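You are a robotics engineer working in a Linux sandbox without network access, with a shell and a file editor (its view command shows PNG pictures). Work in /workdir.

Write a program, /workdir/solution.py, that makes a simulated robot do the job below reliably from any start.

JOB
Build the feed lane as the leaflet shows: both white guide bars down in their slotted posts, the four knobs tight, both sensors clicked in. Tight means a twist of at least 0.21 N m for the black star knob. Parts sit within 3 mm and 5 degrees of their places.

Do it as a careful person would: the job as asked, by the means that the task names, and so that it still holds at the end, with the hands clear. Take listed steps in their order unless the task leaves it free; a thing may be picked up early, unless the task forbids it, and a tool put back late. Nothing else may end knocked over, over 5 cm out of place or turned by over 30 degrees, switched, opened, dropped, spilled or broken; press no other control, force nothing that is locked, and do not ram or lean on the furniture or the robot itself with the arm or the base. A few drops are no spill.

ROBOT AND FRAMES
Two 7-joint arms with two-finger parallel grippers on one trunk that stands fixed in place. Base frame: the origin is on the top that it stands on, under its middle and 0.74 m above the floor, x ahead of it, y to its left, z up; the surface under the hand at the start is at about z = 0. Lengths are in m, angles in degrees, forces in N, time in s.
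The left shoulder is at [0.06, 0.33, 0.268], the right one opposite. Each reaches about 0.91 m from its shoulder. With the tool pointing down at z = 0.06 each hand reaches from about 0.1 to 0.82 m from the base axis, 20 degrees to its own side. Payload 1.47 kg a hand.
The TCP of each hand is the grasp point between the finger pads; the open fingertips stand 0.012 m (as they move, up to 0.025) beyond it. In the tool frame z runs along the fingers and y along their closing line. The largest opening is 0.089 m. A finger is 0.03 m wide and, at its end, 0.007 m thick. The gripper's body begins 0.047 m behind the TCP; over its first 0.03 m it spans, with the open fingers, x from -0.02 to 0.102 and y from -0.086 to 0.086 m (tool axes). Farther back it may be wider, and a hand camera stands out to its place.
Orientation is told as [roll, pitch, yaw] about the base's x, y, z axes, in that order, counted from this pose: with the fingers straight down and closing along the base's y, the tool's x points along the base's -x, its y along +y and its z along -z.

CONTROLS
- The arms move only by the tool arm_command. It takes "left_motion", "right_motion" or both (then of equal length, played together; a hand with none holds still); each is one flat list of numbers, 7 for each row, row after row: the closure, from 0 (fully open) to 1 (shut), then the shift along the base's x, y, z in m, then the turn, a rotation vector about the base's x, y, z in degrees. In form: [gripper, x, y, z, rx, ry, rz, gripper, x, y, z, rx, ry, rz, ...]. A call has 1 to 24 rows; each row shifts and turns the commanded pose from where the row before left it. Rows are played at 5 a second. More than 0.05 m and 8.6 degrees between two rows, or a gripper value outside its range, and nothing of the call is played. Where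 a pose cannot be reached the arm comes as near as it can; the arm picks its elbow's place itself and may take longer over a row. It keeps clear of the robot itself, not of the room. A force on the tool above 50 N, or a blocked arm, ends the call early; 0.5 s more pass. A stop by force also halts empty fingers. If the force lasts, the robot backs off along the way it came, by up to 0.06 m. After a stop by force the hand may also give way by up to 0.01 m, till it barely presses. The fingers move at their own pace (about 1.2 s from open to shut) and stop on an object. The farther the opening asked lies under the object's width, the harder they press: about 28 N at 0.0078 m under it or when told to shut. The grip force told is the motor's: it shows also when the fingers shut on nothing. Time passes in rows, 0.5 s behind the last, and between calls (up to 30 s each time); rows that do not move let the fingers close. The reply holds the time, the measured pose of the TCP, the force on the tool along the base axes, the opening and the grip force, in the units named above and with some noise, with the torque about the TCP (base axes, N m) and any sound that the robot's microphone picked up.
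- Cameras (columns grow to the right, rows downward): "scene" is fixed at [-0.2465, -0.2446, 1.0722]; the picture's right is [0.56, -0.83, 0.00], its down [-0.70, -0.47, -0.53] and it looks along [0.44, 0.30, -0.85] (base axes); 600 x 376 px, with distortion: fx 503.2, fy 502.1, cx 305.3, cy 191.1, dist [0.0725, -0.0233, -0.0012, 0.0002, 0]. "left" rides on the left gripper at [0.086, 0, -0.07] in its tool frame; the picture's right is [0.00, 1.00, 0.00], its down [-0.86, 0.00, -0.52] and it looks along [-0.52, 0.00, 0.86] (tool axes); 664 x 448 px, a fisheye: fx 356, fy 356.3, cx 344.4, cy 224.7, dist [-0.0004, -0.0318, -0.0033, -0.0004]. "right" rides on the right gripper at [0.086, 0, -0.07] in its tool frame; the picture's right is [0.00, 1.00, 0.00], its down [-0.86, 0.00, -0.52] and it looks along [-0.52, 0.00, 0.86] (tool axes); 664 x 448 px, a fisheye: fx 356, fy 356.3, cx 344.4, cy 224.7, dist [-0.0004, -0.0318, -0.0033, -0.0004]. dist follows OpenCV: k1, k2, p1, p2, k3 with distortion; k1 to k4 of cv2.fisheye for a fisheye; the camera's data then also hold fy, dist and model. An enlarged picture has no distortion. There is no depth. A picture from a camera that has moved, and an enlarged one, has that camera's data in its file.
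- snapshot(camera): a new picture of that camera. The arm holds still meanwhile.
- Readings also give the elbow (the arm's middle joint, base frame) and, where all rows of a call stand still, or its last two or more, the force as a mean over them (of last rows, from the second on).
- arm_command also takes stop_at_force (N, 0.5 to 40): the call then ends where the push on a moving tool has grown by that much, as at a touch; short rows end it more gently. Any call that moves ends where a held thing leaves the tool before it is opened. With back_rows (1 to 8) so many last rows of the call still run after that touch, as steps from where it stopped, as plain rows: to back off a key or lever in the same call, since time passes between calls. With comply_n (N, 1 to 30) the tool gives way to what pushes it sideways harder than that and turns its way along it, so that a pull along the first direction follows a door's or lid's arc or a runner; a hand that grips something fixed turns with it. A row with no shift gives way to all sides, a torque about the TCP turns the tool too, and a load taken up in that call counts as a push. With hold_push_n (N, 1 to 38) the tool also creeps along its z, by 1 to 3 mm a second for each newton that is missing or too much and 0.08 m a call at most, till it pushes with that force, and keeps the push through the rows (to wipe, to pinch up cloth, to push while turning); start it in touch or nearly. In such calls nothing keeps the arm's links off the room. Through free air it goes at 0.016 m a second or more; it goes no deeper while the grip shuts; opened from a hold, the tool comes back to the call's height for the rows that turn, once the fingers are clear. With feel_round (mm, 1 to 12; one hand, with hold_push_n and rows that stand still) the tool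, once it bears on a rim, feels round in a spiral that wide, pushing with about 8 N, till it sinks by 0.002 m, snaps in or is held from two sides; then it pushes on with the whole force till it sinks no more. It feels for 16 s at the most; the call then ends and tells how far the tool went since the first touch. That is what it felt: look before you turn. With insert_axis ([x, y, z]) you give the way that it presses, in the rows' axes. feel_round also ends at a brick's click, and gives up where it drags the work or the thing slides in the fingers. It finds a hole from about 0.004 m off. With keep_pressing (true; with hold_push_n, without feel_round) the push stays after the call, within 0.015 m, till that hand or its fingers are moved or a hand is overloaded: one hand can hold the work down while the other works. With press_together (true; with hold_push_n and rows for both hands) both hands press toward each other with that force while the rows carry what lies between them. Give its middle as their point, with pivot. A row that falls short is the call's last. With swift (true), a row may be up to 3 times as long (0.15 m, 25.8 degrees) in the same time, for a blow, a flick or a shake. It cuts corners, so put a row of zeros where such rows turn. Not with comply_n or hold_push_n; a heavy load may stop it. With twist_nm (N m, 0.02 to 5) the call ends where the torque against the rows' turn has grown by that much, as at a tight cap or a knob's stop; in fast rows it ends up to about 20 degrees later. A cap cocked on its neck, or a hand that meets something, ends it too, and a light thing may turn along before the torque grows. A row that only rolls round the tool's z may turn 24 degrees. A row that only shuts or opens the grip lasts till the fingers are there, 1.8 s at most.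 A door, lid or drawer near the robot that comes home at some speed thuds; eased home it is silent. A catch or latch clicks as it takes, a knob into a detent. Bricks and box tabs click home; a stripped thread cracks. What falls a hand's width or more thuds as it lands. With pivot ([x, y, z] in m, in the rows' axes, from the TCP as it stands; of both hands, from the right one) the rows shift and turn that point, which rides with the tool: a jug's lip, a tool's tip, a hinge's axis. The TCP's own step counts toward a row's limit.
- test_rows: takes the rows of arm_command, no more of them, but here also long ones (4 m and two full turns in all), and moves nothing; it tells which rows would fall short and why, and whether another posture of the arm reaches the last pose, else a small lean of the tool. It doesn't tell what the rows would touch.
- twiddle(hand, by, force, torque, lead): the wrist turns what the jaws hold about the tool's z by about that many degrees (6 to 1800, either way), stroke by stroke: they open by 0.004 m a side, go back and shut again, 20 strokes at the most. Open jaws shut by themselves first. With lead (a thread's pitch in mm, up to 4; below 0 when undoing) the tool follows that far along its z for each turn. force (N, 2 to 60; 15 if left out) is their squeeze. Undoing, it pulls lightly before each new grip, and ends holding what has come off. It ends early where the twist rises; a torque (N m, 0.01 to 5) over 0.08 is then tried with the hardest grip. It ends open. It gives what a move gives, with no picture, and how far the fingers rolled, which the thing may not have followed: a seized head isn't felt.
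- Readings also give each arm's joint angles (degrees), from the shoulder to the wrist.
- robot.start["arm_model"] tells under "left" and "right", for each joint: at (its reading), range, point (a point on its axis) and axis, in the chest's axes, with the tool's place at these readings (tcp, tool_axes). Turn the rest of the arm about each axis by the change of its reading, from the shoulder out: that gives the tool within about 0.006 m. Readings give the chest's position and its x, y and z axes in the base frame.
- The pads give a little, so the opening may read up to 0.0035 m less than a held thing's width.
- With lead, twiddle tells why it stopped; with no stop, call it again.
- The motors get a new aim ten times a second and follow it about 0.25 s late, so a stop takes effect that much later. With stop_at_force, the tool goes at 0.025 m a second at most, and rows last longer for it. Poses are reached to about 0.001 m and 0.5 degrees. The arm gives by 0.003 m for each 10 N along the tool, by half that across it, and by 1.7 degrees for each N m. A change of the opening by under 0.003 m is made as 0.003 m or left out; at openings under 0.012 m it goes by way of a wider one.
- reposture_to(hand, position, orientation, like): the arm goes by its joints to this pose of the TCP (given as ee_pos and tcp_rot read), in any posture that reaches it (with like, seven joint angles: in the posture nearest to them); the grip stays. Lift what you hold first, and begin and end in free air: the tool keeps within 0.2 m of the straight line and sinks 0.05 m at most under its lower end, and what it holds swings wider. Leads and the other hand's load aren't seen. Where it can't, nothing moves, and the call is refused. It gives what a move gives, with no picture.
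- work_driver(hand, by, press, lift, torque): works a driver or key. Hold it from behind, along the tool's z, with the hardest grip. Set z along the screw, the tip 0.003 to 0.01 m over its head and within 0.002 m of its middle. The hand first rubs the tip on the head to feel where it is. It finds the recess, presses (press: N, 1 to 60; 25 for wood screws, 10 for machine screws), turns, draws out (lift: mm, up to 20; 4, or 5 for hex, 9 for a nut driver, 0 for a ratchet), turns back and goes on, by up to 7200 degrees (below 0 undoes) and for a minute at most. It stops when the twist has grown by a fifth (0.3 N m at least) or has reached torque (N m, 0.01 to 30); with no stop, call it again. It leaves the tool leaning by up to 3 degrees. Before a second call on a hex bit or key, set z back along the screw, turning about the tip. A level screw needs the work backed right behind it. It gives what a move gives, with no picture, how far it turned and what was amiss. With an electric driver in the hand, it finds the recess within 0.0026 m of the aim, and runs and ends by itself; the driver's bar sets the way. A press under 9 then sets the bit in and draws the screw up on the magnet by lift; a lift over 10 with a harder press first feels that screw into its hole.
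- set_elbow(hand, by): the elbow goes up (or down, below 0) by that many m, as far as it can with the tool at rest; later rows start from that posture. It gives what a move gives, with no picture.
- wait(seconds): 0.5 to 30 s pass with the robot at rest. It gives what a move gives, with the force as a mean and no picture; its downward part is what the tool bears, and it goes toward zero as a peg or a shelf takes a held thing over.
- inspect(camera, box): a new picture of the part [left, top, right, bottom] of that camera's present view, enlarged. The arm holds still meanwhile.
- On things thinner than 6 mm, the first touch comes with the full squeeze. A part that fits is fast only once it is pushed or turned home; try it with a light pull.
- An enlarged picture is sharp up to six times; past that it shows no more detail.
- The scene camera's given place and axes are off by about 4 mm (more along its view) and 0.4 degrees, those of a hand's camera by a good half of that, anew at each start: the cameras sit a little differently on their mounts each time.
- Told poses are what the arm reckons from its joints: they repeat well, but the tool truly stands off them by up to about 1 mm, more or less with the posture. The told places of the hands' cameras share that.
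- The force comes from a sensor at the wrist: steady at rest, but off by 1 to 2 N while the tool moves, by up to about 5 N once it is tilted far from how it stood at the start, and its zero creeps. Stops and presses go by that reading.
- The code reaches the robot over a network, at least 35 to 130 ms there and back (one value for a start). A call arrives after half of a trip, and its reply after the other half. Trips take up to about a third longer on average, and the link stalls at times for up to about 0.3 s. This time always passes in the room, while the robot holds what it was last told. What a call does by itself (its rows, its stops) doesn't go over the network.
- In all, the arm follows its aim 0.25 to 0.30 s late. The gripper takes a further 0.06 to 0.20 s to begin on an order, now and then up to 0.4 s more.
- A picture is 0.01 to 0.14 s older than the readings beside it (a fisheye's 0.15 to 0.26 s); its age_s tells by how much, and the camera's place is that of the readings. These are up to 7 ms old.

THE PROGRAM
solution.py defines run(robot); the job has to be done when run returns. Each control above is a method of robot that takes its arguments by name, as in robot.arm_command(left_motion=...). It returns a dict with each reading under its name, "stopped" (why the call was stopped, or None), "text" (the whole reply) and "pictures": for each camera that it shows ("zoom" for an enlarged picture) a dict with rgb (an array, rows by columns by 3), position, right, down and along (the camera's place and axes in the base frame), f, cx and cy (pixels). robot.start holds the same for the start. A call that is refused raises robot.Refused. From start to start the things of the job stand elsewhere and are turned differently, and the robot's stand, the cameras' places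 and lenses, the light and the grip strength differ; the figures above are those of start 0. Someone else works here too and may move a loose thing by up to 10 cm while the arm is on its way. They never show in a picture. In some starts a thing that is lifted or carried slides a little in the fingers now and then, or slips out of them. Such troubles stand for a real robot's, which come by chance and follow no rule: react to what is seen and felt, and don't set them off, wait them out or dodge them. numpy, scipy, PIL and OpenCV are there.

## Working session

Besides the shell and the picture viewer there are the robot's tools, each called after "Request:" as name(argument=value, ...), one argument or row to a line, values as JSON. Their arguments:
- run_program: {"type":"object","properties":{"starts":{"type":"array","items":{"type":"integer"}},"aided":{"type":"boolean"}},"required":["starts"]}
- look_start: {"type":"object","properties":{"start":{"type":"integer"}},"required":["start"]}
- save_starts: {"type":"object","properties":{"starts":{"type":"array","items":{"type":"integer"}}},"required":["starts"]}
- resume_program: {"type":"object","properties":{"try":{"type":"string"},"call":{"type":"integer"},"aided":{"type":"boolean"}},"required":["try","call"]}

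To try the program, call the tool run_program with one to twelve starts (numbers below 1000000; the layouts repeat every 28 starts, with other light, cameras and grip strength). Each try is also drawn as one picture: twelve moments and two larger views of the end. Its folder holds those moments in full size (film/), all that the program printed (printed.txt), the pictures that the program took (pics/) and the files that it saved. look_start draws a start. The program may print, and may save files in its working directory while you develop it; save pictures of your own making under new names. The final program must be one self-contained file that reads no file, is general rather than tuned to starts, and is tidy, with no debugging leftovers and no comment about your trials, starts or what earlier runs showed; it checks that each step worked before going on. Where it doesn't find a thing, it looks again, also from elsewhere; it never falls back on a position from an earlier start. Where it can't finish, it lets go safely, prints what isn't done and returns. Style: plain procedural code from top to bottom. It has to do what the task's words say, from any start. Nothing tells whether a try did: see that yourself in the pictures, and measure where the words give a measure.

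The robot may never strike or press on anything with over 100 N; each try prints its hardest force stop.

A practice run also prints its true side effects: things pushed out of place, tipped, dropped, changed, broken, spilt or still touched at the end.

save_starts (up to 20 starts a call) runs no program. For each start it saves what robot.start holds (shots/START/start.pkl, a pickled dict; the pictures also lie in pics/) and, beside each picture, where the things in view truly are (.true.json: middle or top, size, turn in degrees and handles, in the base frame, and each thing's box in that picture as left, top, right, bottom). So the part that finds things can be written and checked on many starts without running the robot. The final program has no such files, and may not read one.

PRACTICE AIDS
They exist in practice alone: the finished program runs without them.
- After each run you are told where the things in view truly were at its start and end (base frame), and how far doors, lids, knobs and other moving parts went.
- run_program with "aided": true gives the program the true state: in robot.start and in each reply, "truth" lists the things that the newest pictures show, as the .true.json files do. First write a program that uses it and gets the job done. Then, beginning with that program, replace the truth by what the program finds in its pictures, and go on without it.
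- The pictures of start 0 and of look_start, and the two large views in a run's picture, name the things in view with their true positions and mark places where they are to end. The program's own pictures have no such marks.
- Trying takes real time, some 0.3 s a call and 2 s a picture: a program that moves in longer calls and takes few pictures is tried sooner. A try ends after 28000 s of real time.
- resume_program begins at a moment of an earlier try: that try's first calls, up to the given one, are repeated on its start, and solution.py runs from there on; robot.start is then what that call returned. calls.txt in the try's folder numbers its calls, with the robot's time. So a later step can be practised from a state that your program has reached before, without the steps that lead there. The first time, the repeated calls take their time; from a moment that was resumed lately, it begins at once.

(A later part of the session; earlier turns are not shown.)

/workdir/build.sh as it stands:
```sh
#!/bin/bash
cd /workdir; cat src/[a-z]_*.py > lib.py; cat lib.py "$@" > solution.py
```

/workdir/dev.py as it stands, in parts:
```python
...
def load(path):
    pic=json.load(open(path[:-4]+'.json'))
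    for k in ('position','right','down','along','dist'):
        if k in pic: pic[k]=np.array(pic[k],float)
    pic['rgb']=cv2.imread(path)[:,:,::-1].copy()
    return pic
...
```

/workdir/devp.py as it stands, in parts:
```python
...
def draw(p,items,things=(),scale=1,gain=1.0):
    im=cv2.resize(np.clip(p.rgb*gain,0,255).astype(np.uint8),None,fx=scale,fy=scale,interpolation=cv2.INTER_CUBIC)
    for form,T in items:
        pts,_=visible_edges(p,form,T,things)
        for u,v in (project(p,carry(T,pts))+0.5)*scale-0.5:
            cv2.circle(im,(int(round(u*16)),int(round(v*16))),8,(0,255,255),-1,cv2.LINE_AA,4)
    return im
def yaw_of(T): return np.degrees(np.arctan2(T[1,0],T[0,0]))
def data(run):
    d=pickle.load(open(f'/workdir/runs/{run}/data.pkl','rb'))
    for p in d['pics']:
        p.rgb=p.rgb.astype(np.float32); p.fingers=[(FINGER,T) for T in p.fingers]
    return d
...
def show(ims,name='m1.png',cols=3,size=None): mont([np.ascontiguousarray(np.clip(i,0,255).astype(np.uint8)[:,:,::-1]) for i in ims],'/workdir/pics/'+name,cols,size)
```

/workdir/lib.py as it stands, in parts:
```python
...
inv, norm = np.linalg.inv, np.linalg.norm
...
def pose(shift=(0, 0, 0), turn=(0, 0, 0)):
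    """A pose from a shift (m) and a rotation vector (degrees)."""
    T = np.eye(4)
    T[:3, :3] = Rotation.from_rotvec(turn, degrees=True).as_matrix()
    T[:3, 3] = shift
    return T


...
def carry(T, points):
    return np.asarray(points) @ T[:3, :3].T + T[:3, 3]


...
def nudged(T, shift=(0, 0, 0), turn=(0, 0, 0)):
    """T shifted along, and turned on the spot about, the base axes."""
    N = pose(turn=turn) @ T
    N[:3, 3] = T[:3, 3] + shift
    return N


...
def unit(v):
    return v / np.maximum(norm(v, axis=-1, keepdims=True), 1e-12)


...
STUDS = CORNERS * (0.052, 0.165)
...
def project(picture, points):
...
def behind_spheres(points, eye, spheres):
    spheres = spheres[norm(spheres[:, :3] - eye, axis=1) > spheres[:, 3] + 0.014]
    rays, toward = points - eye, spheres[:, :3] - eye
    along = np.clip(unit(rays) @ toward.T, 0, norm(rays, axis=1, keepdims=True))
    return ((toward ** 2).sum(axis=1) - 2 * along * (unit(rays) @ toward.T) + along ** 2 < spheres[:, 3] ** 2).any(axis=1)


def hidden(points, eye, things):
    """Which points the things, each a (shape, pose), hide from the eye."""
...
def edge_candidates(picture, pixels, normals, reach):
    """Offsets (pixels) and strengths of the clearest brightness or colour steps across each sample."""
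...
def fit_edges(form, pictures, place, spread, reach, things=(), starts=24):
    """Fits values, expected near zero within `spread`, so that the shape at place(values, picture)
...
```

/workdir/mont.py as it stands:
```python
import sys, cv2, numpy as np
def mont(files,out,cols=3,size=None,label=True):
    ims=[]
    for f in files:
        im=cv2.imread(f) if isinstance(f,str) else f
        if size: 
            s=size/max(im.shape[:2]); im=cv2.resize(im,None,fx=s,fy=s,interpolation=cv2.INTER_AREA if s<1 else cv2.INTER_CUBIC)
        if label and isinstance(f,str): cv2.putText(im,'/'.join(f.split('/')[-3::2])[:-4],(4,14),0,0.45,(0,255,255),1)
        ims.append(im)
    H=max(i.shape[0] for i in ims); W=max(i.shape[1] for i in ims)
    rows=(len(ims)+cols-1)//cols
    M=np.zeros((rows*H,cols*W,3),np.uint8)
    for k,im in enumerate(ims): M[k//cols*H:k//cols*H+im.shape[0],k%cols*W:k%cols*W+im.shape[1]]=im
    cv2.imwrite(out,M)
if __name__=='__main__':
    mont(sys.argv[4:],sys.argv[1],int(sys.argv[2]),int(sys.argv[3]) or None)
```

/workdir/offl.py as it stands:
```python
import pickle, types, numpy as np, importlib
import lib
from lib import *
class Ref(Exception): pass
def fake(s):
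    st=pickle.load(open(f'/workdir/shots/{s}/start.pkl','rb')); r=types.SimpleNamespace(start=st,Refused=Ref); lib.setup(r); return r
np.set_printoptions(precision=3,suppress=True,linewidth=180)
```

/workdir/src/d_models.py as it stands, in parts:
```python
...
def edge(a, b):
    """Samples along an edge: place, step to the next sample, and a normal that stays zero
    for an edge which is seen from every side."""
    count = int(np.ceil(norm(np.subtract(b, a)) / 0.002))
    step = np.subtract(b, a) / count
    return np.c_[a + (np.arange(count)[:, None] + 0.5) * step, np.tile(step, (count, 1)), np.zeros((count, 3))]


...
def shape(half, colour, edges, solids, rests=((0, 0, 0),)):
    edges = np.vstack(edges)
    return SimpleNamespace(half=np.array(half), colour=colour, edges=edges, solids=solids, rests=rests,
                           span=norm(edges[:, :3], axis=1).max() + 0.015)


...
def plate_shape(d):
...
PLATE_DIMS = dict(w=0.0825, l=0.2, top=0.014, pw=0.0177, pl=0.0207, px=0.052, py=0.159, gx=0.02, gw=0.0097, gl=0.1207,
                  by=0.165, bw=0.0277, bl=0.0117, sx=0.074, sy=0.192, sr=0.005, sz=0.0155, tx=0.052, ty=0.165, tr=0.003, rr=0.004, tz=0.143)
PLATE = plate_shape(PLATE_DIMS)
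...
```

Request:
run_program(
  starts=[1,2,3,4,5,7,8,9,10,11,12,13],
  aided=true,
)

```text
start 1: the program ran to its end; ended at 148 s after 127 calls; force stops 0; side effects: none; picture: runs/013_start1/film.png
truly, at the start (base frame, m): green slide strip middle [0.4, -0.147, 0.008], turned -96.0 degrees; white guide bar middle [0.369, 0.126, 0.05], turned 8.0 degrees; blue bridge middle [0.387, 0.205, 0.006], turned 83.0 degrees; green slide strip middle [0.478, -0.057, 0.008], turned -97.0 degrees; white guide bar middle [0.426, -0.392, 0.05], turned 0.0 degrees; blue bridge middle [0.513, -0.476, 0.006], turned 121.0 degrees; slotted post middle [0.124, 0.228, 0.052], turned -6.0 degrees; slotted post middle [0.486, 0.337, 0.052], turned 127.0 degrees; slotted post middle [0.029, -0.448, 0.052], turned -156.0 degrees; slotted post middle [0.296, -0.507, 0.052], turned -23.0 degrees; red stop block middle [0.436, 0.276, 0.028], turned -83.0 degrees; orange sensor middle [0.276, -0.591, 0.013], turned 108.0 degrees; orange sensor middle [0.47, -0.308, 0.032], turned 87.0 degrees; black star knob middle [0.096, -0.032, 0.012], turned -161.0 degrees; black star knob middle [0.194, 0.207, 0.012], turned -68.0 degrees; black star knob middle [0.174, -0.461, 0.012], turned 167.0 degrees
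truly, at the end (base frame, m): green slide strip middle [0.4, -0.147, 0.008], turned -96.0 degrees; white guide bar middle [0.369, 0.126, 0.05], turned 8.0 degrees; blue bridge middle [0.387, 0.205, 0.006], turned 83.0 degrees; green slide strip middle [0.478, -0.057, 0.008], turned -97.0 degrees; white guide bar middle [0.426, -0.392, 0.05], turned 0.0 degrees; blue bridge middle [0.513, -0.476, 0.006], turned 121.0 degrees; slotted post middle [0.124, 0.228, 0.052], turned -6.0 degrees; slotted post middle [0.486, 0.337, 0.052], turned 127.0 degrees; slotted post middle [0.029, -0.448, 0.052], turned -156.0 degrees; slotted post middle [0.296, -0.507, 0.052], turned -23.0 degrees; red stop block middle [0.436, 0.276, 0.028], turned -83.0 degrees; orange sensor middle [0.276, -0.591, 0.013], turned 108.0 degrees; orange sensor middle [0.47, -0.308, 0.032], turned 87.0 degrees; black star knob middle [0.096, -0.032, 0.012], turned -161.0 degrees; black star knob middle [0.194, 0.207, 0.012], turned -68.0 degrees; black star knob middle [0.174, -0.461, 0.012], turned 167.0 degrees
plate 0.9362658262252808 [ 0.28263542 -0.14824331  0.00171619] 0.42436317263415846
166

start 2: the program ran to its end; ended at 130 s after 121 calls; force stops 0; side effects: none; picture: runs/013_start2/film.png
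truly, at the start (base frame, m): green slide strip middle [0.35, -0.145, 0.008], turned -87.0 degrees; white guide bar middle [0.26, 0.027, 0.05], turned -6.0 degrees; blue bridge middle [0.422, 0.233, 0.006], turned 102.0 degrees; green slide strip middle [0.402, -0.138, 0.008], turned -92.0 degrees; white guide bar middle [0.313, -0.456, 0.05], turned 0.0 degrees; blue bridge middle [0.373, -0.551, 0.006], turned 87.0 degrees; slotted post middle [0.28, 0.141, 0.052], turned 166.0 degrees; slotted post middle [0.513, 0.091, 0.052], turned -76.0 degrees; slotted post middle [0.132, -0.527, 0.052], turned 18.0 degrees; slotted post middle [0.496, -0.543, 0.052], turned 41.0 degrees; red stop block middle [0.148, 0.118, 0.028], turned -128.0 degrees; orange sensor middle [0.276, -0.415, 0.013], turned 174.0 degrees; orange sensor middle [0.358, -0.634, 0.013], turned 95.0 degrees; black star knob middle [0.343, 0.317, 0.012], turned -142.0 degrees; black star knob middle [0.44, 0.109, 0.012], turned 149.0 degrees; black star knob middle [0.216, -0.571, 0.012], turned 23.0 degrees
truly, at the end (base frame, m): green slide strip middle [0.35, -0.145, 0.008], turned -87.0 degrees; white guide bar middle [0.26, 0.027, 0.05], turned -6.0 degrees; blue bridge middle [0.422, 0.233, 0.006], turned 102.0 degrees; green slide strip middle [0.402, -0.138, 0.008], turned -92.0 degrees; white guide bar middle [0.313, -0.456, 0.05], turned 0.0 degrees; blue bridge middle [0.373, -0.551, 0.006], turned 87.0 degrees; slotted post middle [0.28, 0.141, 0.052], turned 166.0 degrees; slotted post middle [0.513, 0.091, 0.052], turned -76.0 degrees; slotted post middle [0.132, -0.527, 0.052], turned 18.0 degrees; slotted post middle [0.496, -0.543, 0.052], turned 41.0 degrees; red stop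 block middle [0.148, 0.118, 0.028], turned -128.0 degrees; orange sensor middle [0.276, -0.415, 0.013], turned 174.0 degrees; orange sensor middle [0.358, -0.634, 0.013], turned 95.0 degrees; black star knob middle [0.343, 0.317, 0.012], turned -142.0 degrees; black star knob middle [0.44, 0.109, 0.012], turned 149.0 degrees; black star knob middle [0.216, -0.571, 0.012], turned 23.0 degrees
plate 0.9534899592399597 [ 0.23272946 -0.19987206 -0.00226241] 0.518651712268517
169

start 3: the program ran to its end; ended at 161 s after 143 calls; force stops 0; side effects: none; picture: runs/013_start3/film.png
truly, at the start (base frame, m): green slide strip middle [0.348, 0.19, 0.008], turned -97.0 degrees; white guide bar middle [0.227, 0.42, 0.05], turned -2.0 degrees; blue bridge middle [0.464, 0.499, 0.006], turned -110.0 degrees; green slide strip middle [0.409, 0.279, 0.008], turned -86.0 degrees; white guide bar middle [0.396, -0.052, 0.05], turned 1.0 degrees; blue bridge middle [0.42, -0.119, 0.006], turned -78.0 degrees; slotted post middle [0.077, 0.161, 0.052], turned -78.0 degrees; slotted post middle [0.279, 0.502, 0.052], turned -123.0 degrees; slotted post middle [0.206, -0.142, 0.052], turned 55.0 degrees; slotted post middle [0.078, -0.115, 0.052], turned 96.0 degrees; red stop block middle [0.131, 0.551, 0.028], turned 153.0 degrees; orange sensor middle [0.417, 0.068, 0.013], turned -12.0 degrees; orange sensor middle [0.332, -0.285, 0.013], turned 136.0 degrees; black star knob middle [0.261, 0.563, 0.012], turned 93.0 degrees; black star knob middle [0.212, 0.704, 0.012], turned -167.0 degrees; black star knob middle [0.204, -0.227, 0.012], turned -121.0 degrees
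truly, at the end (base frame, m): green slide strip middle [0.348, 0.19, 0.008], turned -97.0 degrees; white guide bar middle [0.227, 0.42, 0.05], turned -2.0 degrees; blue bridge middle [0.464, 0.499, 0.006], turned -110.0 degrees; green slide strip middle [0.409, 0.279, 0.008], turned -86.0 degrees; white guide bar middle [0.396, -0.052, 0.05], turned 1.0 degrees; blue bridge middle [0.42, -0.119, 0.006], turned -78.0 degrees; slotted post middle [0.077, 0.161, 0.052], turned -78.0 degrees; slotted post middle [0.279, 0.502, 0.052], turned -123.0 degrees; slotted post middle [0.206, -0.142, 0.052], turned 55.0 degrees; slotted post middle [0.078, -0.115, 0.052], turned 96.0 degrees; red stop block middle [0.131, 0.551, 0.028], turned 153.0 degrees; orange sensor middle [0.417, 0.068, 0.013], turned -12.0 degrees; orange sensor middle [0.332, -0.285, 0.013], turned 136.0 degrees; black star knob middle [0.261, 0.563, 0.012], turned 93.0 degrees; black star knob middle [0.212, 0.704, 0.012], turned -167.0 degrees; black star knob middle [0.204, -0.227, 0.012], turned -121.0 degrees
plate 0.9417845010757446 [ 0.23486249  0.1991133  -0.00310869] 0.48952854730097123
195

start 4: the program ran to its end; ended at 149 s after 132 calls; force stops 0; side effects: none; picture: runs/013_start4/film.png
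truly, at the start (base frame, m): green slide strip middle [0.41, -0.189, 0.008], turned -90.0 degrees; white guide bar middle [0.438, 0.009, 0.05], turned -2.0 degrees; blue bridge middle [0.141, -0.014, 0.006], turned -25.0 degrees; green slide strip middle [0.452, -0.18, 0.008], turned -89.0 degrees; white guide bar middle [0.252, -0.48, 0.05], turned 2.0 degrees; blue bridge middle [0.373, -0.614, 0.006], turned -43.0 degrees; slotted post middle [0.137, 0.217, 0.052], turned -90.0 degrees; slotted post middle [0.511, 0.215, 0.052], turned -36.0 degrees; slotted post middle [0.082, -0.559, 0.052], turned -174.0 degrees; slotted post middle [0.245, -0.624, 0.052], turned -140.0 degrees; red stop block middle [0.537, 0.151, 0.028], turned 111.0 degrees; orange sensor middle [0.564, -0.687, 0.013], turned -27.0 degrees; orange sensor middle [0.56, -0.544, 0.013], turned -47.0 degrees; black star knob middle [0.376, 0.071, 0.012], turned 115.0 degrees; black star knob middle [0.379, 0.202, 0.012], turned -121.0 degrees; black star knob middle [0.223, -0.706, 0.012], turned 2.0 degrees
truly, at the end (base frame, m): green slide strip middle [0.41, -0.189, 0.008], turned -90.0 degrees; white guide bar middle [0.438, 0.009, 0.05], turned -2.0 degrees; blue bridge middle [0.141, -0.014, 0.006], turned -25.0 degrees; green slide strip middle [0.452, -0.18, 0.008], turned -89.0 degrees; white guide bar middle [0.252, -0.48, 0.05], turned 2.0 degrees; blue bridge middle [0.373, -0.614, 0.006], turned -43.0 degrees; slotted post middle [0.137, 0.217, 0.052], turned -90.0 degrees; slotted post middle [0.511, 0.215, 0.052], turned -36.0 degrees; slotted post middle [0.082, -0.559, 0.052], turned -174.0 degrees; slotted post middle [0.245, -0.624, 0.052], turned -140.0 degrees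; red stop block middle [0.537, 0.151, 0.028], turned 111.0 degrees; orange sensor middle [0.564, -0.687, 0.013], turned -27.0 degrees; orange sensor middle [0.56, -0.544, 0.013], turned -47.0 degrees; black star knob middle [0.376, 0.071, 0.012], turned 115.0 degrees; black star knob middle [0.379, 0.202, 0.012], turned -121.0 degrees; black star knob middle [0.223, -0.706, 0.012], turned 2.0 degrees
plate 0.843238115310669 [ 0.2893132  -0.25369962 -0.00069927] 0.36672204410208287
163

start 5: the program ran to its end; ended at 139 s after 123 calls; force stops 0; side effects: none; picture: runs/013_start5/film.png
truly, at the start (base frame, m): green slide strip middle [0.412, -0.151, 0.008], turned -92.0 degrees; white guide bar middle [0.38, 0.104, 0.05], turned 0.0 degrees; blue bridge middle [0.282, 0.361, 0.006], turned 116.0 degrees; green slide strip middle [0.467, -0.138, 0.008], turned -83.0 degrees; white guide bar middle [0.376, -0.411, 0.05], turned -1.0 degrees; blue bridge middle [0.377, -0.548, 0.006], turned 39.0 degrees; slotted post middle [0.247, 0.182, 0.052], turned -25.0 degrees; slotted post middle [0.419, 0.035, 0.052], turned -176.0 degrees; slotted post middle [0.005, -0.22, 0.052], turned -36.0 degrees; slotted post middle [0.449, -0.689, 0.052], turned -112.0 degrees; red stop block middle [0.121, -0.113, 0.028], turned -106.0 degrees; orange sensor middle [0.227, -0.479, 0.013], turned -66.0 degrees; orange sensor middle [0.38, -0.306, 0.027], turned 46.0 degrees; black star knob middle [0.391, 0.221, 0.012], turned 109.0 degrees; black star knob middle [0.468, 0.257, 0.012], turned -96.0 degrees; black star knob middle [0.155, -0.223, 0.012], turned -147.0 degrees
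truly, at the end (base frame, m): green slide strip middle [0.412, -0.151, 0.008], turned -92.0 degrees; white guide bar middle [0.38, 0.104, 0.05], turned 0.0 degrees; blue bridge middle [0.282, 0.361, 0.006], turned 116.0 degrees; green slide strip middle [0.467, -0.138, 0.008], turned -83.0 degrees; white guide bar middle [0.376, -0.411, 0.05], turned -1.0 degrees; blue bridge middle [0.377, -0.548, 0.006], turned 39.0 degrees; slotted post middle [0.247, 0.182, 0.052], turned -25.0 degrees; slotted post middle [0.419, 0.035, 0.052], turned -176.0 degrees; slotted post middle [0.005, -0.22, 0.052], turned -36.0 degrees; slotted post middle [0.449, -0.689, 0.052], turned -112.0 degrees; red stop block middle [0.121, -0.113, 0.028], turned -106.0 degrees; orange sensor middle [0.227, -0.479, 0.013], turned -66.0 degrees; orange sensor middle [0.38, -0.306, 0.027], turned 46.0 degrees; black star knob middle [0.391, 0.221, 0.012], turned 109.0 degrees; black star knob middle [0.468, 0.257, 0.012], turned -96.0 degrees; black star knob middle [0.155, -0.223, 0.012], turned -147.0 degrees
plate 0.9425033926963806 [ 0.28477945 -0.14885188  0.00082474] 0.40333034116875366
162

start 7: the program ran to its end; ended at 154 s after 134 calls; force stops 0; side effects: none; picture: runs/013_start7/film.png
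truly, at the start (base frame, m): green slide strip middle [0.394, -0.225, 0.008], turned -91.0 degrees; white guide bar middle [0.329, -0.026, 0.05], turned -8.0 degrees; blue bridge middle [0.438, 0.109, 0.006], turned -99.0 degrees; green slide strip middle [0.469, -0.256, 0.008], turned -89.0 degrees; white guide bar middle [0.366, -0.537, 0.05], turned -1.0 degrees; blue bridge middle [0.421, -0.642, 0.006], turned 91.0 degrees; slotted post middle [0.143, 0.089, 0.052], turned -34.0 degrees; slotted post middle [0.247, 0.235, 0.052], turned -4.0 degrees; slotted post middle [0.271, -0.647, 0.052], turned -96.0 degrees; slotted post middle [0.566, -0.625, 0.052], turned 173.0 degrees; red stop block middle [0.269, 0.053, 0.028], turned -18.0 degrees; orange sensor middle [0.041, -0.443, 0.013], turned 113.0 degrees; orange sensor middle [0.188, -0.405, 0.013], turned -147.0 degrees; black star knob middle [0.233, 0.166, 0.012], turned 36.0 degrees; black star knob middle [0.487, 0.188, 0.012], turned 61.0 degrees; black star knob middle [0.437, -0.723, 0.012], turned -104.0 degrees
truly, at the end (base frame, m): green slide strip middle [0.394, -0.225, 0.008], turned -91.0 degrees; white guide bar middle [0.329, -0.026, 0.05], turned -8.0 degrees; blue bridge middle [0.438, 0.109, 0.006], turned -99.0 degrees; green slide strip middle [0.469, -0.256, 0.008], turned -89.0 degrees; white guide bar middle [0.366, -0.537, 0.05], turned -1.0 degrees; blue bridge middle [0.421, -0.642, 0.006], turned 91.0 degrees; slotted post middle [0.143, 0.089, 0.052], turned -34.0 degrees; slotted post middle [0.247, 0.235, 0.052], turned -4.0 degrees; slotted post middle [0.271, -0.647, 0.052], turned -96.0 degrees; slotted post middle [0.566, -0.625, 0.052], turned 173.0 degrees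; red stop block middle [0.269, 0.053, 0.028], turned -18.0 degrees; orange sensor middle [0.041, -0.443, 0.013], turned 113.0 degrees; orange sensor middle [0.188, -0.405, 0.013], turned -147.0 degrees; black star knob middle [0.233, 0.166, 0.012], turned 36.0 degrees; black star knob middle [0.487, 0.188, 0.012], turned 61.0 degrees; black star knob middle [0.437, -0.723, 0.012], turned -104.0 degrees
plate 0.9073823690414429 [ 2.78829562e-01 -2.50557255e-01 -5.53511746e-05] 0.4244910056464445
171

start 8: the program crashed; ended at 93 s after 69 calls; force stops 0; side effects: none; picture: runs/013_start8/film.png
truly, at the start (base frame, m): green slide strip middle [0.398, -0.175, 0.008], turned -94.0 degrees; white guide bar middle [0.367, 0.048, 0.05], turned -4.0 degrees; blue bridge middle [0.365, 0.333, 0.006], turned -74.0 degrees; green slide strip middle [0.459, -0.205, 0.008], turned -85.0 degrees; white guide bar middle [0.36, -0.45, 0.05], turned 3.0 degrees; blue bridge middle [0.519, -0.527, 0.006], turned -83.0 degrees; slotted post middle [0.371, 0.171, 0.052], turned 142.0 degrees; slotted post middle [0.227, 0.137, 0.052], turned 15.0 degrees; slotted post middle [0.312, -0.623, 0.052], turned 18.0 degrees; slotted post middle [0.644, -0.527, 0.052], turned -23.0 degrees; red stop block middle [0.535, 0.244, 0.028], turned 13.0 degrees; orange sensor middle [0.293, -0.519, 0.013], turned -15.0 degrees; orange sensor middle [0.416, -0.72, 0.013], turned -3.0 degrees; black star knob middle [0.532, 0.111, 0.012], turned -149.0 degrees; black star knob middle [0.144, -0.001, 0.012], turned 27.0 degrees; black star knob middle [0.192, -0.662, 0.012], turned -139.0 degrees
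truly, at the end (base frame, m): green slide strip middle [0.398, -0.175, 0.008], turned -94.0 degrees; white guide bar middle [0.367, 0.048, 0.05], turned -4.0 degrees; blue bridge middle [0.365, 0.333, 0.006], turned -74.0 degrees; green slide strip middle [0.459, -0.205, 0.008], turned -85.0 degrees; white guide bar middle [0.36, -0.45, 0.05], turned 3.0 degrees; blue bridge middle [0.519, -0.527, 0.006], turned -83.0 degrees; slotted post middle [0.371, 0.171, 0.052], turned 142.0 degrees; slotted post middle [0.227, 0.137, 0.052], turned 15.0 degrees; slotted post middle [0.312, -0.623, 0.052], turned 18.0 degrees; slotted post middle [0.644, -0.527, 0.052], turned -23.0 degrees; red stop block middle [0.535, 0.244, 0.028], turned 13.0 degrees; orange sensor middle [0.293, -0.519, 0.013], turned -15.0 degrees; orange sensor middle [0.416, -0.72, 0.013], turned -3.0 degrees; black star knob middle [0.532, 0.111, 0.012], turned -149.0 degrees; black star knob middle [0.144, -0.001, 0.012], turned 27.0 degrees; black star knob middle [0.192, -0.662, 0.012], turned -139.0 degrees
plate 0.9553552865982056 [ 2.81859949e-01 -2.04280351e-01 -8.96763548e-05] 0.4412583851367401
Traceback (most recent call last):
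  File "solution.py", line 1009, in run
    p=view_from_above(carry(cell.plate,(x,y,0)),0.48)
  File "solution.py", line 936, in view_from_above
    if aim_camera(hand, point, distance, yaws_near(present_yaw(hand))):
       ~~~~~~~~~~^^^^^^^^^^^^^^^^^^^^^^^^^^^^^^^^^^^^^^^^^^^^^^^^^^^^^
  File "solution.py", line 916, in aim_camera
    go_to(hand, way, beads(point, T[:3, 3], 0.07))
    ~~~~~^^^^^^^^^^^^^^^^^^^^^^^^^^^^^^^^^^^^^^^^^
  File "solution.py", line 501, in go_to
    travel(hand, way[0])
    ~~~~~~^^^^^^^^^^^^^^
  File "solution.py", line 473, in travel
    raise Trouble("the arm did not take the planned posture")
<run_path>.Trouble: the arm did not take the planned posture

start 9: the program crashed; ended at 112 s after 102 calls; force stops 0; side effects: none; picture: runs/013_start9/film.png
truly, at the start (base frame, m): green slide strip middle [0.408, 0.031, 0.008], turned -84.0 degrees; white guide bar middle [0.375, 0.293, 0.05], turned 0.0 degrees; blue bridge middle [0.107, 0.462, 0.006], turned -110.0 degrees; green slide strip middle [0.463, 0.052, 0.008], turned -88.0 degrees; white guide bar middle [0.437, -0.218, 0.05], turned -1.0 degrees; blue bridge middle [0.283, -0.421, 0.006], turned -152.0 degrees; slotted post middle [0.516, 0.537, 0.052], turned 2.0 degrees; slotted post middle [0.282, 0.511, 0.052], turned 2.0 degrees; slotted post middle [0.391, -0.306, 0.052], turned -32.0 degrees; slotted post middle [0.516, -0.36, 0.052], turned -41.0 degrees; red stop block middle [0.161, 0.283, 0.028], turned 160.0 degrees; orange sensor middle [0.05, -0.232, 0.013], turned 166.0 degrees; orange sensor middle [0.281, -0.3, 0.013], turned -130.0 degrees; black star knob middle [0.441, 0.43, 0.012], turned -150.0 degrees; black star knob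 middle [0.252, 0.351, 0.012], turned 164.0 degrees; black star knob middle [0.052, -0.158, 0.012], turned 123.0 degrees
truly, at the end (base frame, m): green slide strip middle [0.408, 0.031, 0.008], turned -84.0 degrees; white guide bar middle [0.375, 0.293, 0.05], turned 0.0 degrees; blue bridge middle [0.107, 0.462, 0.006], turned -110.0 degrees; green slide strip middle [0.463, 0.052, 0.008], turned -88.0 degrees; white guide bar middle [0.437, -0.218, 0.05], turned -1.0 degrees; blue bridge middle [0.283, -0.421, 0.006], turned -152.0 degrees; slotted post middle [0.516, 0.537, 0.052], turned 2.0 degrees; slotted post middle [0.282, 0.511, 0.052], turned 2.0 degrees; slotted post middle [0.391, -0.306, 0.052], turned -32.0 degrees; slotted post middle [0.516, -0.36, 0.052], turned -41.0 degrees; red stop block middle [0.161, 0.283, 0.028], turned 160.0 degrees; orange sensor middle [0.05, -0.232, 0.013], turned 166.0 degrees; orange sensor middle [0.281, -0.3, 0.013], turned -130.0 degrees; black star knob middle [0.441, 0.43, 0.012], turned -150.0 degrees; black star knob middle [0.252, 0.351, 0.012], turned 164.0 degrees; black star knob middle [0.052, -0.158, 0.012], turned 123.0 degrees
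plate 0.7818421125411987 [0.27654408 0.04734649 0.00402769] 0.4344811965076967
Traceback (most recent call last):
  File "solution.py", line 1016, in run
    seen.add(kind); c=np.array(t['centre']); p=view_from_above(c,0.26)
                                               ~~~~~~~~~~~~~~~^^^^^^^^
  File "solution.py", line 936, in view_from_above
    if aim_camera(hand, point, distance, yaws_near(present_yaw(hand))):
       ~~~~~~~~~~^^^^^^^^^^^^^^^^^^^^^^^^^^^^^^^^^^^^^^^^^^^^^^^^^^^^^
  File "solution.py", line 916, in aim_camera
    go_to(hand, way, beads(point, T[:3, 3], 0.07))
    ~~~~~^^^^^^^^^^^^^^^^^^^^^^^^^^^^^^^^^^^^^^^^^
  File "solution.py", line 501, in go_to
    travel(hand, way[0])
    ~~~~~~^^^^^^^^^^^^^^
  File "solution.py", line 464, in travel
    reposture(hand, posture)
    ~~~~~~~~~^^^^^^^^^^^^^^^
  File "solution.py", line 449, in reposture
    stopped = call("reposture_to", hand=hand, position=T[:3, 3].tolist(), orientation=angles.tolist(),
  File "solution.py", line 300, in call
    raise Trouble(f"{control} was refused: {refusal}") from None
<run_path>.Trouble: reposture_to was refused: it found no way there; nothing moved

start 10: the program ran to its end; ended at 124 s after 115 calls; force stops 0; side effects: none; picture: runs/013_start10/film.png
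truly, at the start (base frame, m): green slide strip middle [0.4, 0.12, 0.008], turned -94.0 degrees; white guide bar middle [0.342, 0.309, 0.05], turned 0.0 degrees; blue bridge middle [0.369, 0.41, 0.006], turned -67.0 degrees; green slide strip middle [0.481, 0.04, 0.008], turned -92.0 degrees; white guide bar middle [0.35, -0.226, 0.05], turned 3.0 degrees; blue bridge middle [0.512, -0.341, 0.006], turned 108.0 degrees; slotted post middle [0.378, 0.53, 0.052], turned -125.0 degrees; slotted post middle [0.234, 0.406, 0.052], turned 94.0 degrees; slotted post middle [0.162, -0.097, 0.052], turned -110.0 degrees; slotted post middle [0.324, -0.46, 0.052], turned 108.0 degrees; red stop block middle [0.608, 0.403, 0.028], turned 87.0 degrees; orange sensor middle [0.227, -0.376, 0.013], turned -128.0 degrees; orange sensor middle [0.077, -0.183, 0.013], turned 30.0 degrees; black star knob middle [0.221, 0.51, 0.012], turned 16.0 degrees; black star knob middle [0.093, 0.188, 0.012], turned 84.0 degrees; black star knob middle [0.306, -0.392, 0.012], turned -35.0 degrees
truly, at the end (base frame, m): green slide strip middle [0.4, 0.12, 0.008], turned -94.0 degrees; white guide bar middle [0.342, 0.309, 0.05], turned 0.0 degrees; blue bridge middle [0.369, 0.41, 0.006], turned -67.0 degrees; green slide strip middle [0.481, 0.04, 0.008], turned -92.0 degrees; white guide bar middle [0.35, -0.226, 0.05], turned 3.0 degrees; blue bridge middle [0.512, -0.341, 0.006], turned 108.0 degrees; slotted post middle [0.378, 0.53, 0.052], turned -125.0 degrees; slotted post middle [0.234, 0.406, 0.052], turned 94.0 degrees; slotted post middle [0.162, -0.097, 0.052], turned -110.0 degrees; slotted post middle [0.324, -0.46, 0.052], turned 108.0 degrees; red stop block middle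 [0.608, 0.403, 0.028], turned 87.0 degrees; orange sensor middle [0.227, -0.376, 0.013], turned -128.0 degrees; orange sensor middle [0.077, -0.183, 0.013], turned 30.0 degrees; black star knob middle [0.221, 0.51, 0.012], turned 16.0 degrees; black star knob middle [0.093, 0.188, 0.012], turned 84.0 degrees; black star knob middle [0.306, -0.392, 0.012], turned -35.0 degrees
plate 0.8923667073249817 [0.28199065 0.04793007 0.00117155] 0.4367024735161702
152

start 11: the program ran to its end; ended at 138 s after 123 calls; force stops 0; side effects: none; picture: runs/013_start11/film.png
truly, at the start (base frame, m): green slide strip middle [0.398, -0.132, 0.008], turned -95.0 degrees; white guide bar middle [0.259, 0.091, 0.05], turned 12.0 degrees; blue bridge middle [0.43, 0.334, 0.006], turned 4.0 degrees; green slide strip middle [0.47, -0.156, 0.008], turned -80.0 degrees; white guide bar middle [0.308, -0.392, 0.05], turned 1.0 degrees; blue bridge middle [0.431, -0.652, 0.006], turned -96.0 degrees; slotted post middle [0.065, 0.175, 0.052], turned -15.0 degrees; slotted post middle [0.331, 0.18, 0.052], turned 75.0 degrees; slotted post middle [0.101, -0.509, 0.052], turned 44.0 degrees; slotted post middle [0.186, -0.511, 0.052], turned -67.0 degrees; red stop block middle [0.543, 0.11, 0.028], turned 175.0 degrees; orange sensor middle [0.269, -0.464, 0.013], turned -28.0 degrees; orange sensor middle [0.467, -0.317, 0.032], turned 96.0 degrees; black star knob middle [0.351, 0.366, 0.012], turned -150.0 degrees; black star knob middle [0.485, 0.185, 0.012], turned -5.0 degrees; black star knob middle [0.555, -0.452, 0.012], turned 113.0 degrees
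truly, at the end (base frame, m): green slide strip middle [0.398, -0.132, 0.008], turned -95.0 degrees; white guide bar middle [0.259, 0.091, 0.05], turned 12.0 degrees; blue bridge middle [0.43, 0.334, 0.006], turned 4.0 degrees; green slide strip middle [0.47, -0.156, 0.008], turned -80.0 degrees; white guide bar middle [0.308, -0.392, 0.05], turned 1.0 degrees; blue bridge middle [0.431, -0.652, 0.006], turned -96.0 degrees; slotted post middle [0.065, 0.175, 0.052], turned -15.0 degrees; slotted post middle [0.331, 0.18, 0.052], turned 75.0 degrees; slotted post middle [0.101, -0.509, 0.052], turned 44.0 degrees; slotted post middle [0.186, -0.511, 0.052], turned -67.0 degrees; red stop block middle [0.543, 0.11, 0.028], turned 175.0 degrees; orange sensor middle [0.269, -0.464, 0.013], turned -28.0 degrees; orange sensor middle [0.467, -0.317, 0.032], turned 96.0 degrees; black star knob middle [0.351, 0.366, 0.012], turned -150.0 degrees; black star knob middle [0.485, 0.185, 0.012], turned -5.0 degrees; black star knob middle [0.555, -0.452, 0.012], turned 113.0 degrees
plate 0.9527990221977234 [ 0.28128455 -0.14986351 -0.00245648] 0.43615155406109973
165

start 12: the program ran to its end; ended at 125 s after 118 calls; force stops 0; side effects: none; picture: runs/013_start12/film.png
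truly, at the start (base frame, m): green slide strip middle [0.39, 0.018, 0.008], turned -91.0 degrees; white guide bar middle [0.33, 0.258, 0.05], turned -16.0 degrees; blue bridge middle [0.574, 0.303, 0.006], turned -4.0 degrees; green slide strip middle [0.451, -0.054, 0.008], turned -82.0 degrees; white guide bar middle [0.421, -0.311, 0.05], turned -6.0 degrees; blue bridge middle [0.433, -0.377, 0.006], turned -89.0 degrees; slotted post middle [0.082, 0.104, 0.052], turned -166.0 degrees; slotted post middle [0.038, 0.202, 0.052], turned -50.0 degrees; slotted post middle [0.141, -0.089, 0.052], turned -35.0 degrees; slotted post middle [0.055, -0.151, 0.052], turned 135.0 degrees; red stop block middle [0.155, 0.015, 0.028], turned -95.0 degrees; orange sensor middle [0.414, -0.552, 0.013], turned -47.0 degrees; orange sensor middle [0.276, -0.435, 0.013], turned 175.0 degrees; black star knob middle [0.415, 0.361, 0.012], turned -29.0 degrees; black star knob middle [0.294, 0.35, 0.012], turned 50.0 degrees; black star knob middle [0.184, -0.249, 0.012], turned -94.0 degrees
truly, at the end (base frame, m): green slide strip middle [0.39, 0.018, 0.008], turned -91.0 degrees; white guide bar middle [0.33, 0.258, 0.05], turned -16.0 degrees; blue bridge middle [0.574, 0.303, 0.006], turned -4.0 degrees; green slide strip middle [0.451, -0.054, 0.008], turned -82.0 degrees; white guide bar middle [0.421, -0.311, 0.05], turned -6.0 degrees; blue bridge middle [0.433, -0.377, 0.006], turned -89.0 degrees; slotted post middle [0.082, 0.104, 0.052], turned -166.0 degrees; slotted post middle [0.038, 0.202, 0.052], turned -50.0 degrees; slotted post middle [0.141, -0.089, 0.052], turned -35.0 degrees; slotted post middle [0.055, -0.151, 0.052], turned 135.0 degrees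; red stop block middle [0.155, 0.015, 0.028], turned -95.0 degrees; orange sensor middle [0.414, -0.552, 0.013], turned -47.0 degrees; orange sensor middle [0.276, -0.435, 0.013], turned 175.0 degrees; black star knob middle [0.415, 0.361, 0.012], turned -29.0 degrees; black star knob middle [0.294, 0.35, 0.012], turned 50.0 degrees; black star knob middle [0.184, -0.249, 0.012], turned -94.0 degrees
plate 0.8818297982215881 [ 0.28510003 -0.0506849   0.00061305] 0.4288070925662455
151

start 13: the program ran to its end; ended at 145 s after 123 calls; force stops 0; side effects: none; picture: runs/013_start13/film.png
truly, at the start (base frame, m): green slide strip middle [0.395, -0.112, 0.008], turned -96.0 degrees; white guide bar middle [0.314, 0.081, 0.05], turned -4.0 degrees; blue bridge middle [0.077, 0.129, 0.006], turned 128.0 degrees; green slide strip middle [0.457, -0.159, 0.008], turned 87.0 degrees; white guide bar middle [0.28, -0.395, 0.05], turned 3.0 degrees; blue bridge middle [0.438, -0.555, 0.006], turned 7.0 degrees; slotted post middle [0.276, 0.276, 0.052], turned 118.0 degrees; slotted post middle [0.172, -0.015, 0.052], turned 12.0 degrees; slotted post middle [0.246, -0.481, 0.052], turned 53.0 degrees; slotted post middle [0.169, -0.149, 0.052], turned -104.0 degrees; red stop block middle [0.537, 0.151, 0.028], turned 119.0 degrees; orange sensor middle [0.17, -0.319, 0.013], turned 136.0 degrees; orange sensor middle [0.369, -0.554, 0.013], turned 82.0 degrees; black star knob middle [0.479, 0.23, 0.012], turned 33.0 degrees; black star knob middle [0.218, 0.197, 0.012], turned 107.0 degrees; black star knob middle [0.349, -0.452, 0.012], turned 44.0 degrees
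truly, at the end (base frame, m): green slide strip middle [0.395, -0.112, 0.008], turned -96.0 degrees; white guide bar middle [0.314, 0.081, 0.05], turned -4.0 degrees; blue bridge middle [0.077, 0.129, 0.006], turned 128.0 degrees; green slide strip middle [0.457, -0.159, 0.008], turned 87.0 degrees; white guide bar middle [0.28, -0.395, 0.05], turned 3.0 degrees; blue bridge middle [0.438, -0.555, 0.006], turned 7.0 degrees; slotted post middle [0.276, 0.276, 0.052], turned 118.0 degrees; slotted post middle [0.172, -0.015, 0.052], turned 12.0 degrees; slotted post middle [0.246, -0.481, 0.052], turned 53.0 degrees; slotted post middle [0.169, -0.149, 0.052], turned -104.0 degrees; red stop block middle [0.537, 0.151, 0.028], turned 119.0 degrees; orange sensor middle [0.17, -0.319, 0.013], turned 136.0 degrees; orange sensor middle [0.369, -0.554, 0.013], turned 82.0 degrees; black star knob middle [0.479, 0.23, 0.012], turned 33.0 degrees; black star knob middle [0.218, 0.197, 0.012], turned 107.0 degrees; sensor holder middle [0.445, -0.33, 0.015], turned -90.0 degrees
plate 0.9377302527427673 [ 0.28375118 -0.14781383 -0.00140873] 0.49921483689543805
180
```

```bash
ls /workdir/runs; du -sh /workdir/runs; df -h /workdir | tail -1
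```

```text
002_start1
003_start0
004_start0
005_start0
006_start0
007_start4
008_start4
009_start4
010_start4
011_start4
012_start0
012_start6
013_start1
013_start10
013_start11
013_start12
013_start13
013_start2
013_start3
013_start4
013_start5
013_start7
013_start8
013_start9
874M	/workdir/runs
/dev/vda        252G  2.3G   79G   3% /
```

```bash
cd /workdir
sed -i 's|count = int(np.ceil(norm(np.subtract(b, a)) / 0.002))|count = int(norm(np.subtract(b, a)) / 0.00203) + 1|' src/d_models.py; ./build.sh
cat >> devp.py <<'E'
RUNS={s:('012' if s in (0,6) else '013')+f'_start{s}' for s in range(14)}
def vis_idx(picture,form,T,things=()):
    eye=picture.pose[:3,3]; pts=pts_of(picture,form,T); px=project(picture,carry(T,pts))
    keep=((px>4)&(px<np.array(picture.rgb.shape[1::-1])-5)).all(axis=1); pl=carry(T,pts[keep])
    keep[keep]=~(behind_spheres(pl,eye,picture.spheres)|hidden(pl,eye,[(form,T),*things,*picture.fingers])); return keep
def pts_of(picture,form,T):
    e=form.edges; return e[:,:3]+e[:,6:7]*unit(np.cross(e[:,3:6],carry(inv(T),picture.pose[:3,3])-e[:,:3]))
def lin(make,dims,names,picture,place,v,spread,width,things=()):
    """normal equations rows for own values and dims"""
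    form=make(dims); T=place(v,picture); k=vis_idx(picture,form,T,things)
    if k.sum()<5: return None
    P=pts_of(picture,form,T)[k]; px=project(picture,carry(T,P)); tg=project(picture,carry(T,P+form.edges[k,3:6]))-px; n=unit(tg)@[[0,1],[-1,0]]
    g=norm(carry(T,P)-picture.pose[:3,3],axis=1)/picture.f[0]
    J=[((project(picture,carry(place(v+d,picture),P))-px)*n).sum(1)*100*g for d in 0.01*np.diag(spread)]
    for nm in names:
        f2=make({**dims,nm:dims[nm]+1e-6})
        if len(f2.edges)!=len(form.edges): f2=make({**dims,nm:dims[nm]-1e-6}); sg=-1
        else: sg=1
        J.append(sg*((project(picture,carry(T,pts_of(picture,f2,T)[k]))-px)*n).sum(1)*1000*g)
    wh,st=edge_candidates(picture,px,n,int(3*width/np.median(g))+4); wh=wh*g[:,None]
    w=np.maximum(width,0.7*g)[:,None]; m=st*np.exp(-.5*(wh/w)**2); sh=m/(m.sum(1,keepdims=True)+.25)*np.minimum(norm(tg,axis=1)/5,1)[:,None]*0.1/w**2
    J=np.array(J).T; return (J.T*sh.sum(1))@J, (sh*wh).sum(1)@J
E
cat > t3.py <<'E'
from devp import *
fake(0)
D={s:data(r) for s,r in RUNS.items()}
sp=np.array([0.003,0.003,1]+[0.0025]*3+[0.25]*3+[0.0025]*3+[0.25]*3)
def placer(T0):
    def place(v,p):
        m=v[3:9] if p.hand=='left' else v[9:]
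        return p.pose@inv(pose(m[:3],m[3:]))@inv(p.pose)@nudged(T0,(v[0],v[1],0),(0,0,v[2]))
    return place
V={}
for s,d in D.items():
    d['cal']=[p for p in d['pics'] if p.tag=='cal']; d['place']=placer(d['plate']); t=time.time()
    V[s],sup=fit_edges(PLATE,d['cal'],d['place'],sp,0.01,starts=40); print(s,len(d['cal']),round(sup,2),round(time.time()-t,1),(V[s]*([1000,1000,1]+([1000]*3+[1]*3)*2)).round(1))
dims=dict(PLATE_DIMS); names=list(dims); import functools
@functools.lru_cache(200)
def mk(t): return plate_shape(dict(t))
make=lambda d: mk(tuple(d.items()))
for width in (0.0007,0.0005,0.0004,0.0003,0.0002,0.0002,0.00015):
    S=np.eye(len(names))*0.3; r=np.zeros(len(names)); keep={}
    for s,d in D.items():
        L=[x for x in (lin(make,dims,names,p,d['place'],V[s],sp,width) for p in d['cal']) if x]
        H=sum(x[0] for x in L); g=sum(x[1] for x in L); n=len(sp)
        A=H[:n,:n]+np.eye(n); B=H[:n,n:]; ga=g[:n]-V[s]/sp
        S+=H[n:,n:]-B.T@inv(A)@B; r+=g[n:]-B.T@inv(A)@ga; keep[s]=(A,B,ga)
    dd=np.linalg.solve(S,r)
    for s,(A,B,ga) in keep.items(): V[s]=V[s]+sp*np.linalg.solve(A,ga-B@dd)
    for nm,x in zip(names,dd): dims[nm]+=x/1000
    print(width,{k:round(float(v)*1000,2) for k,v in dims.items()})
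for s,d in D.items(): print(s,(d['plate'][:2,3]+V[s][:2]).round(4),round(yaw_of(d['plate'])+V[s][2],2),(V[s][3:]*(([1000]*3+[1]*3)*2)).round(2))
pickle.dump((dims,V),open('plate_fit.pkl','wb'))
d=D[6]; show([draw(p,[(make(dims),d['place'](V[6],p))],gain=1.4) for p in d['cal'][:2]+d['cal'][4:6]],'m1.png',2)
E
time python3 t3.py
```

```text
0 8 0.42 0.8 [-1.   2.   0.1 -0.5 -0.4  0.9 -0.1 -0.   0.2  0.3  0.9 -1.8  0.   0.1 -0.1]
1 8 0.5 0.7 [ 2.5 -1.5 -0.  -1.3  0.7  0.3  0.1 -0.2  0.1  0.1  0.4  1.9 -0.1 -0.2  0.4]
2 8 0.51 0.7 [ 1.1 -0.1 -0.2 -0.6  2.  -5.   0.  -0.   0.2 -0.1  2.1 -2.2  0.  -0.1  0.1]
3 8 0.51 0.7 [ 0.8 -0.1 -0.1  1.4  0.6  5.8 -0.  -0.   0.1  0.   1.9 -4.2  0.  -0.   0. ]
4 8 0.5 0.7 [-2.9  2.5 -0.2  1.3 -1.  -2.8  0.1  0.   0.1 -0.2  2.1  0.1 -0.1 -0.2  0.3]
5 8 0.53 0.7 [-0.1 -1.1 -0.2 -0.8 -0.5 -1.7  0.1 -0.2  0.2  0.3 -0.2 -2.1 -0.   0.1 -0. ]
6 8 0.48 0.7 [ 2.2  0.1 -0.1 -1.   2.   0.1 -0.1 -0.1  0.1  1.8  2.   1.3 -0.1  0.1 -0.1]
7 8 0.55 0.7 [ 5.1  2.1  0.1  1.5  1.9  1.6 -0.1  0.  -0.1 -0.   1.  -0.3  0.   0.2 -0. ]
8 8 0.52 0.7 [ 2.9  3.5  0.2  1.   0.8 -1.1 -0.1  0.1 -0.  -2.6 -0.2  0.1  0.1 -0.1 -0.2]
9 8 0.48 0.7 [ 6.7  1.4 -0.   0.3  1.3  5.5 -0.1  0.1  0.1  0.7  1.5  0.  -0.1  0.   0.1]
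10 8 0.5 0.7 [ 1.2  1.4 -0.1  0.3  2.8 -4.7 -0.1  0.  -0.1  0.9 -0.  -0.8  0.  -0.   0.2]
11 8 0.49 0.7 [ 1.9  0.2  0.1  0.4  1.8 -2.9 -0.1 -0.  -0.1 -0.  -0.  -2.2  0.1 -0.1  0.1]
12 8 0.55 0.7 [-0.3 -0.5  0.  -0.9  0.  -1.7  0.1 -0.1  0.  -0.6 -1.5 -3.   0.2  0.  -0.2]
13 8 0.5 0.7 [ 2.8 -1.3  0.  -0.7  2.6 -1.1 -0.1 -0.1 -0.  -1.3  1.3 -1.6 -0.  -0.1  0.1]
0.0007 {'w': 82.27, 'l': 200.05, 'top': 14.14, 'pw': 17.69, 'pl': 20.74, 'px': 52.0, 'py': 159.0, 'gx': 19.98, 'gw': 9.72, 'gl': 120.67, 'by': 165.0, 'bw': 27.78, 'bl': 11.67, 'sx': 73.57, 'sy': 191.64, 'sr': 4.85, 'sz': 16.44, 'tx': 51.95, 'ty': 165.36, 'tr': 3.19, 'rr': 3.82, 'tz': 143.41}
0.0005 {'w': 82.12, 'l': 199.98, 'top': 14.59, 'pw': 17.79, 'pl': 20.8, 'px': 52.03, 'py': 158.97, 'gx': 19.97, 'gw': 9.79, 'gl': 120.71, 'by': 164.97, 'bw': 27.86, 'bl': 11.72, 'sx': 73.34, 'sy': 191.36, 'sr': 4.75, 'sz': 17.31, 'tx': 51.95, 'ty': 165.57, 'tr': 3.23, 'rr': 3.81, 'tz': 143.71}
0.0004 {'w': 81.97, 'l': 199.87, 'top': 14.98, 'pw': 17.84, 'pl': 20.83, 'px': 52.01, 'py': 158.92, 'gx': 19.95, 'gw': 9.82, 'gl': 120.75, 'by': 164.92, 'bw': 27.86, 'bl': 11.76, 'sx': 73.18, 'sy': 191.17, 'sr': 4.7, 'sz': 17.83, 'tx': 51.93, 'ty': 165.68, 'tr': 3.18, 'rr': 3.84, 'tz': 143.88}
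0.0003 {'w': 81.91, 'l': 199.84, 'top': 15.15, 'pw': 17.84, 'pl': 20.85, 'px': 51.99, 'py': 158.9, 'gx': 19.94, 'gw': 9.82, 'gl': 120.78, 'by': 164.9, 'bw': 27.85, 'bl': 11.78, 'sx': 73.13, 'sy': 191.11, 'sr': 4.69, 'sz': 18.02, 'tx': 51.93, 'ty': 165.74, 'tr': 3.11, 'rr': 3.89, 'tz': 144.09}
0.0002 {'w': 81.88, 'l': 199.81, 'top': 15.22, 'pw': 17.84, 'pl': 20.85, 'px': 51.97, 'py': 158.9, 'gx': 19.93, 'gw': 9.82, 'gl': 120.8, 'by': 164.89, 'bw': 27.84, 'bl': 11.79, 'sx': 73.1, 'sy': 191.08, 'sr': 4.69, 'sz': 18.09, 'tx': 51.91, 'ty': 165.75, 'tr': 3.06, 'rr': 3.92, 'tz': 144.17}
0.0002 {'w': 81.86, 'l': 199.8, 'top': 15.24, 'pw': 17.84, 'pl': 20.85, 'px': 51.96, 'py': 158.89, 'gx': 19.93, 'gw': 9.81, 'gl': 120.81, 'by': 164.88, 'bw': 27.84, 'bl': 11.79, 'sx': 73.09, 'sy': 191.06, 'sr': 4.69, 'sz': 18.12, 'tx': 51.91, 'ty': 165.77, 'tr': 3.04, 'rr': 3.95, 'tz': 144.18}
0.00015 {'w': 81.85, 'l': 199.79, 'top': 15.25, 'pw': 17.83, 'pl': 20.85, 'px': 51.96, 'py': 158.89, 'gx': 19.92, 'gw': 9.81, 'gl': 120.81, 'by': 164.88, 'bw': 27.83, 'bl': 11.79, 'sx': 73.08, 'sy': 191.05, 'sr': 4.69, 'sz': 18.12, 'tx': 51.9, 'ty': 165.77, 'tr': 3.02, 'rr': 3.96, 'tz': 144.17}
0 [0.235 0.201] 0.05 [-0.28  1.02  0.72  0.1  -0.04  0.17  0.53  0.96 -1.24  0.07  0.08 -0.1 ]
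1 [ 0.285 -0.15 ] -0.1 [-2.3  -0.09  1.19 -0.04 -0.02  0.21  0.21 -0.16  2.85 -0.16 -0.19  0.45]
2 [ 0.234 -0.2  ] 0.05 [-0.78  0.96 -4.1  -0.14 -0.01  0.17  0.98  2.11 -1.11  0.02 -0.28  0.03]
3 [0.236 0.199] -0.08 [ 1.97  0.96  7.41  0.09 -0.13  0.02  0.77  2.53 -3.43  0.11 -0.16 -0.03]
4 [ 0.286 -0.251] -0.08 [ 1.65 -0.73 -2.18  0.1  -0.04  0.14 -0.39  2.4   1.27 -0.05 -0.2   0.36]
5 [ 0.285 -0.15 ] -0.11 [-0.99 -1.41 -0.94 -0.06 -0.22  0.25  0.84 -0.81 -1.32 -0.12 -0.03 -0.07]
6 [ 0.286 -0.249] -0.08 [-0.43  3.7   0.8   0.19 -0.14  0.08  1.68  3.3   2.6   0.1   0.11 -0.11]
7 [ 0.284 -0.248] 0.13 [ 1.55  0.96  1.82 -0.27 -0.02 -0.16  0.79  0.16  0.4  -0.13  0.04 -0.08]
8 [ 0.285 -0.201] 0.01 [ 1.01  0.98 -0.63 -0.06  0.14 -0.04 -2.62  0.35  1.35  0.18 -0.12 -0.26]
9 [0.283 0.05 ] 0.05 [-0.93  1.52  6.72 -0.1   0.34  0.12  1.18  1.69  1.54 -0.07 -0.07  0.06]
10 [0.283 0.049] 0.11 [ 0.72  2.61 -3.82 -0.11 -0.01 -0.18  1.33 -1.31  0.06 -0.19 -0.08  0.22]
11 [ 0.283 -0.15 ] -0.01 [ 1.36  2.01 -2.19 -0.06 -0.16 -0.14  0.21 -0.19 -0.89  0.06 -0.09  0.14]
12 [ 0.285 -0.051] -0.04 [ 0.01 -0.8  -1.08 -0.01 -0.21 -0.04 -0.7  -1.79 -2.42  0.11  0.04 -0.2 ]
13 [ 0.286 -0.149] 0.05 [-0.07  3.   -0.15 -0.01 -0.21 -0.08 -1.29  1.89 -0.46  0.12 -0.11  0.07]
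real	0m21.494s
user	0m37.518s
sys	0m2.943s
```

```bash
cd /workdir; cat > t4.py <<'E'
from devp import *
fake(0)
dims,V=pickle.load(open('plate_fit.pkl','rb'))
ims=[]
for s in (6,2,8):
    d=data(RUNS[s]); v=V[s]; T0=d['plate']
    for p in [p for p in d['pics'] if p.tag=='cal'][:2]:
        m=v[3:9] if p.hand=='left' else v[9:]; T=p.pose@inv(pose(m[:3],m[3:]))@inv(p.pose)@nudged(T0,(v[0],v[1],0),(0,0,v[2]))
        im=draw(p,[(plate_shape(dims),T)],scale=3)
        for c in STUDS:
            uv=project(p,carry(T,(*c,0.14)))
            if (uv>50).all() and (uv<614).all():
                u,w=(uv*3).astype(int); ims.append(im[w-140:w+140,u-140:u+140])
show(ims,'m1.png',6)
E
python3 t4.py
```

```text
(no output)
```

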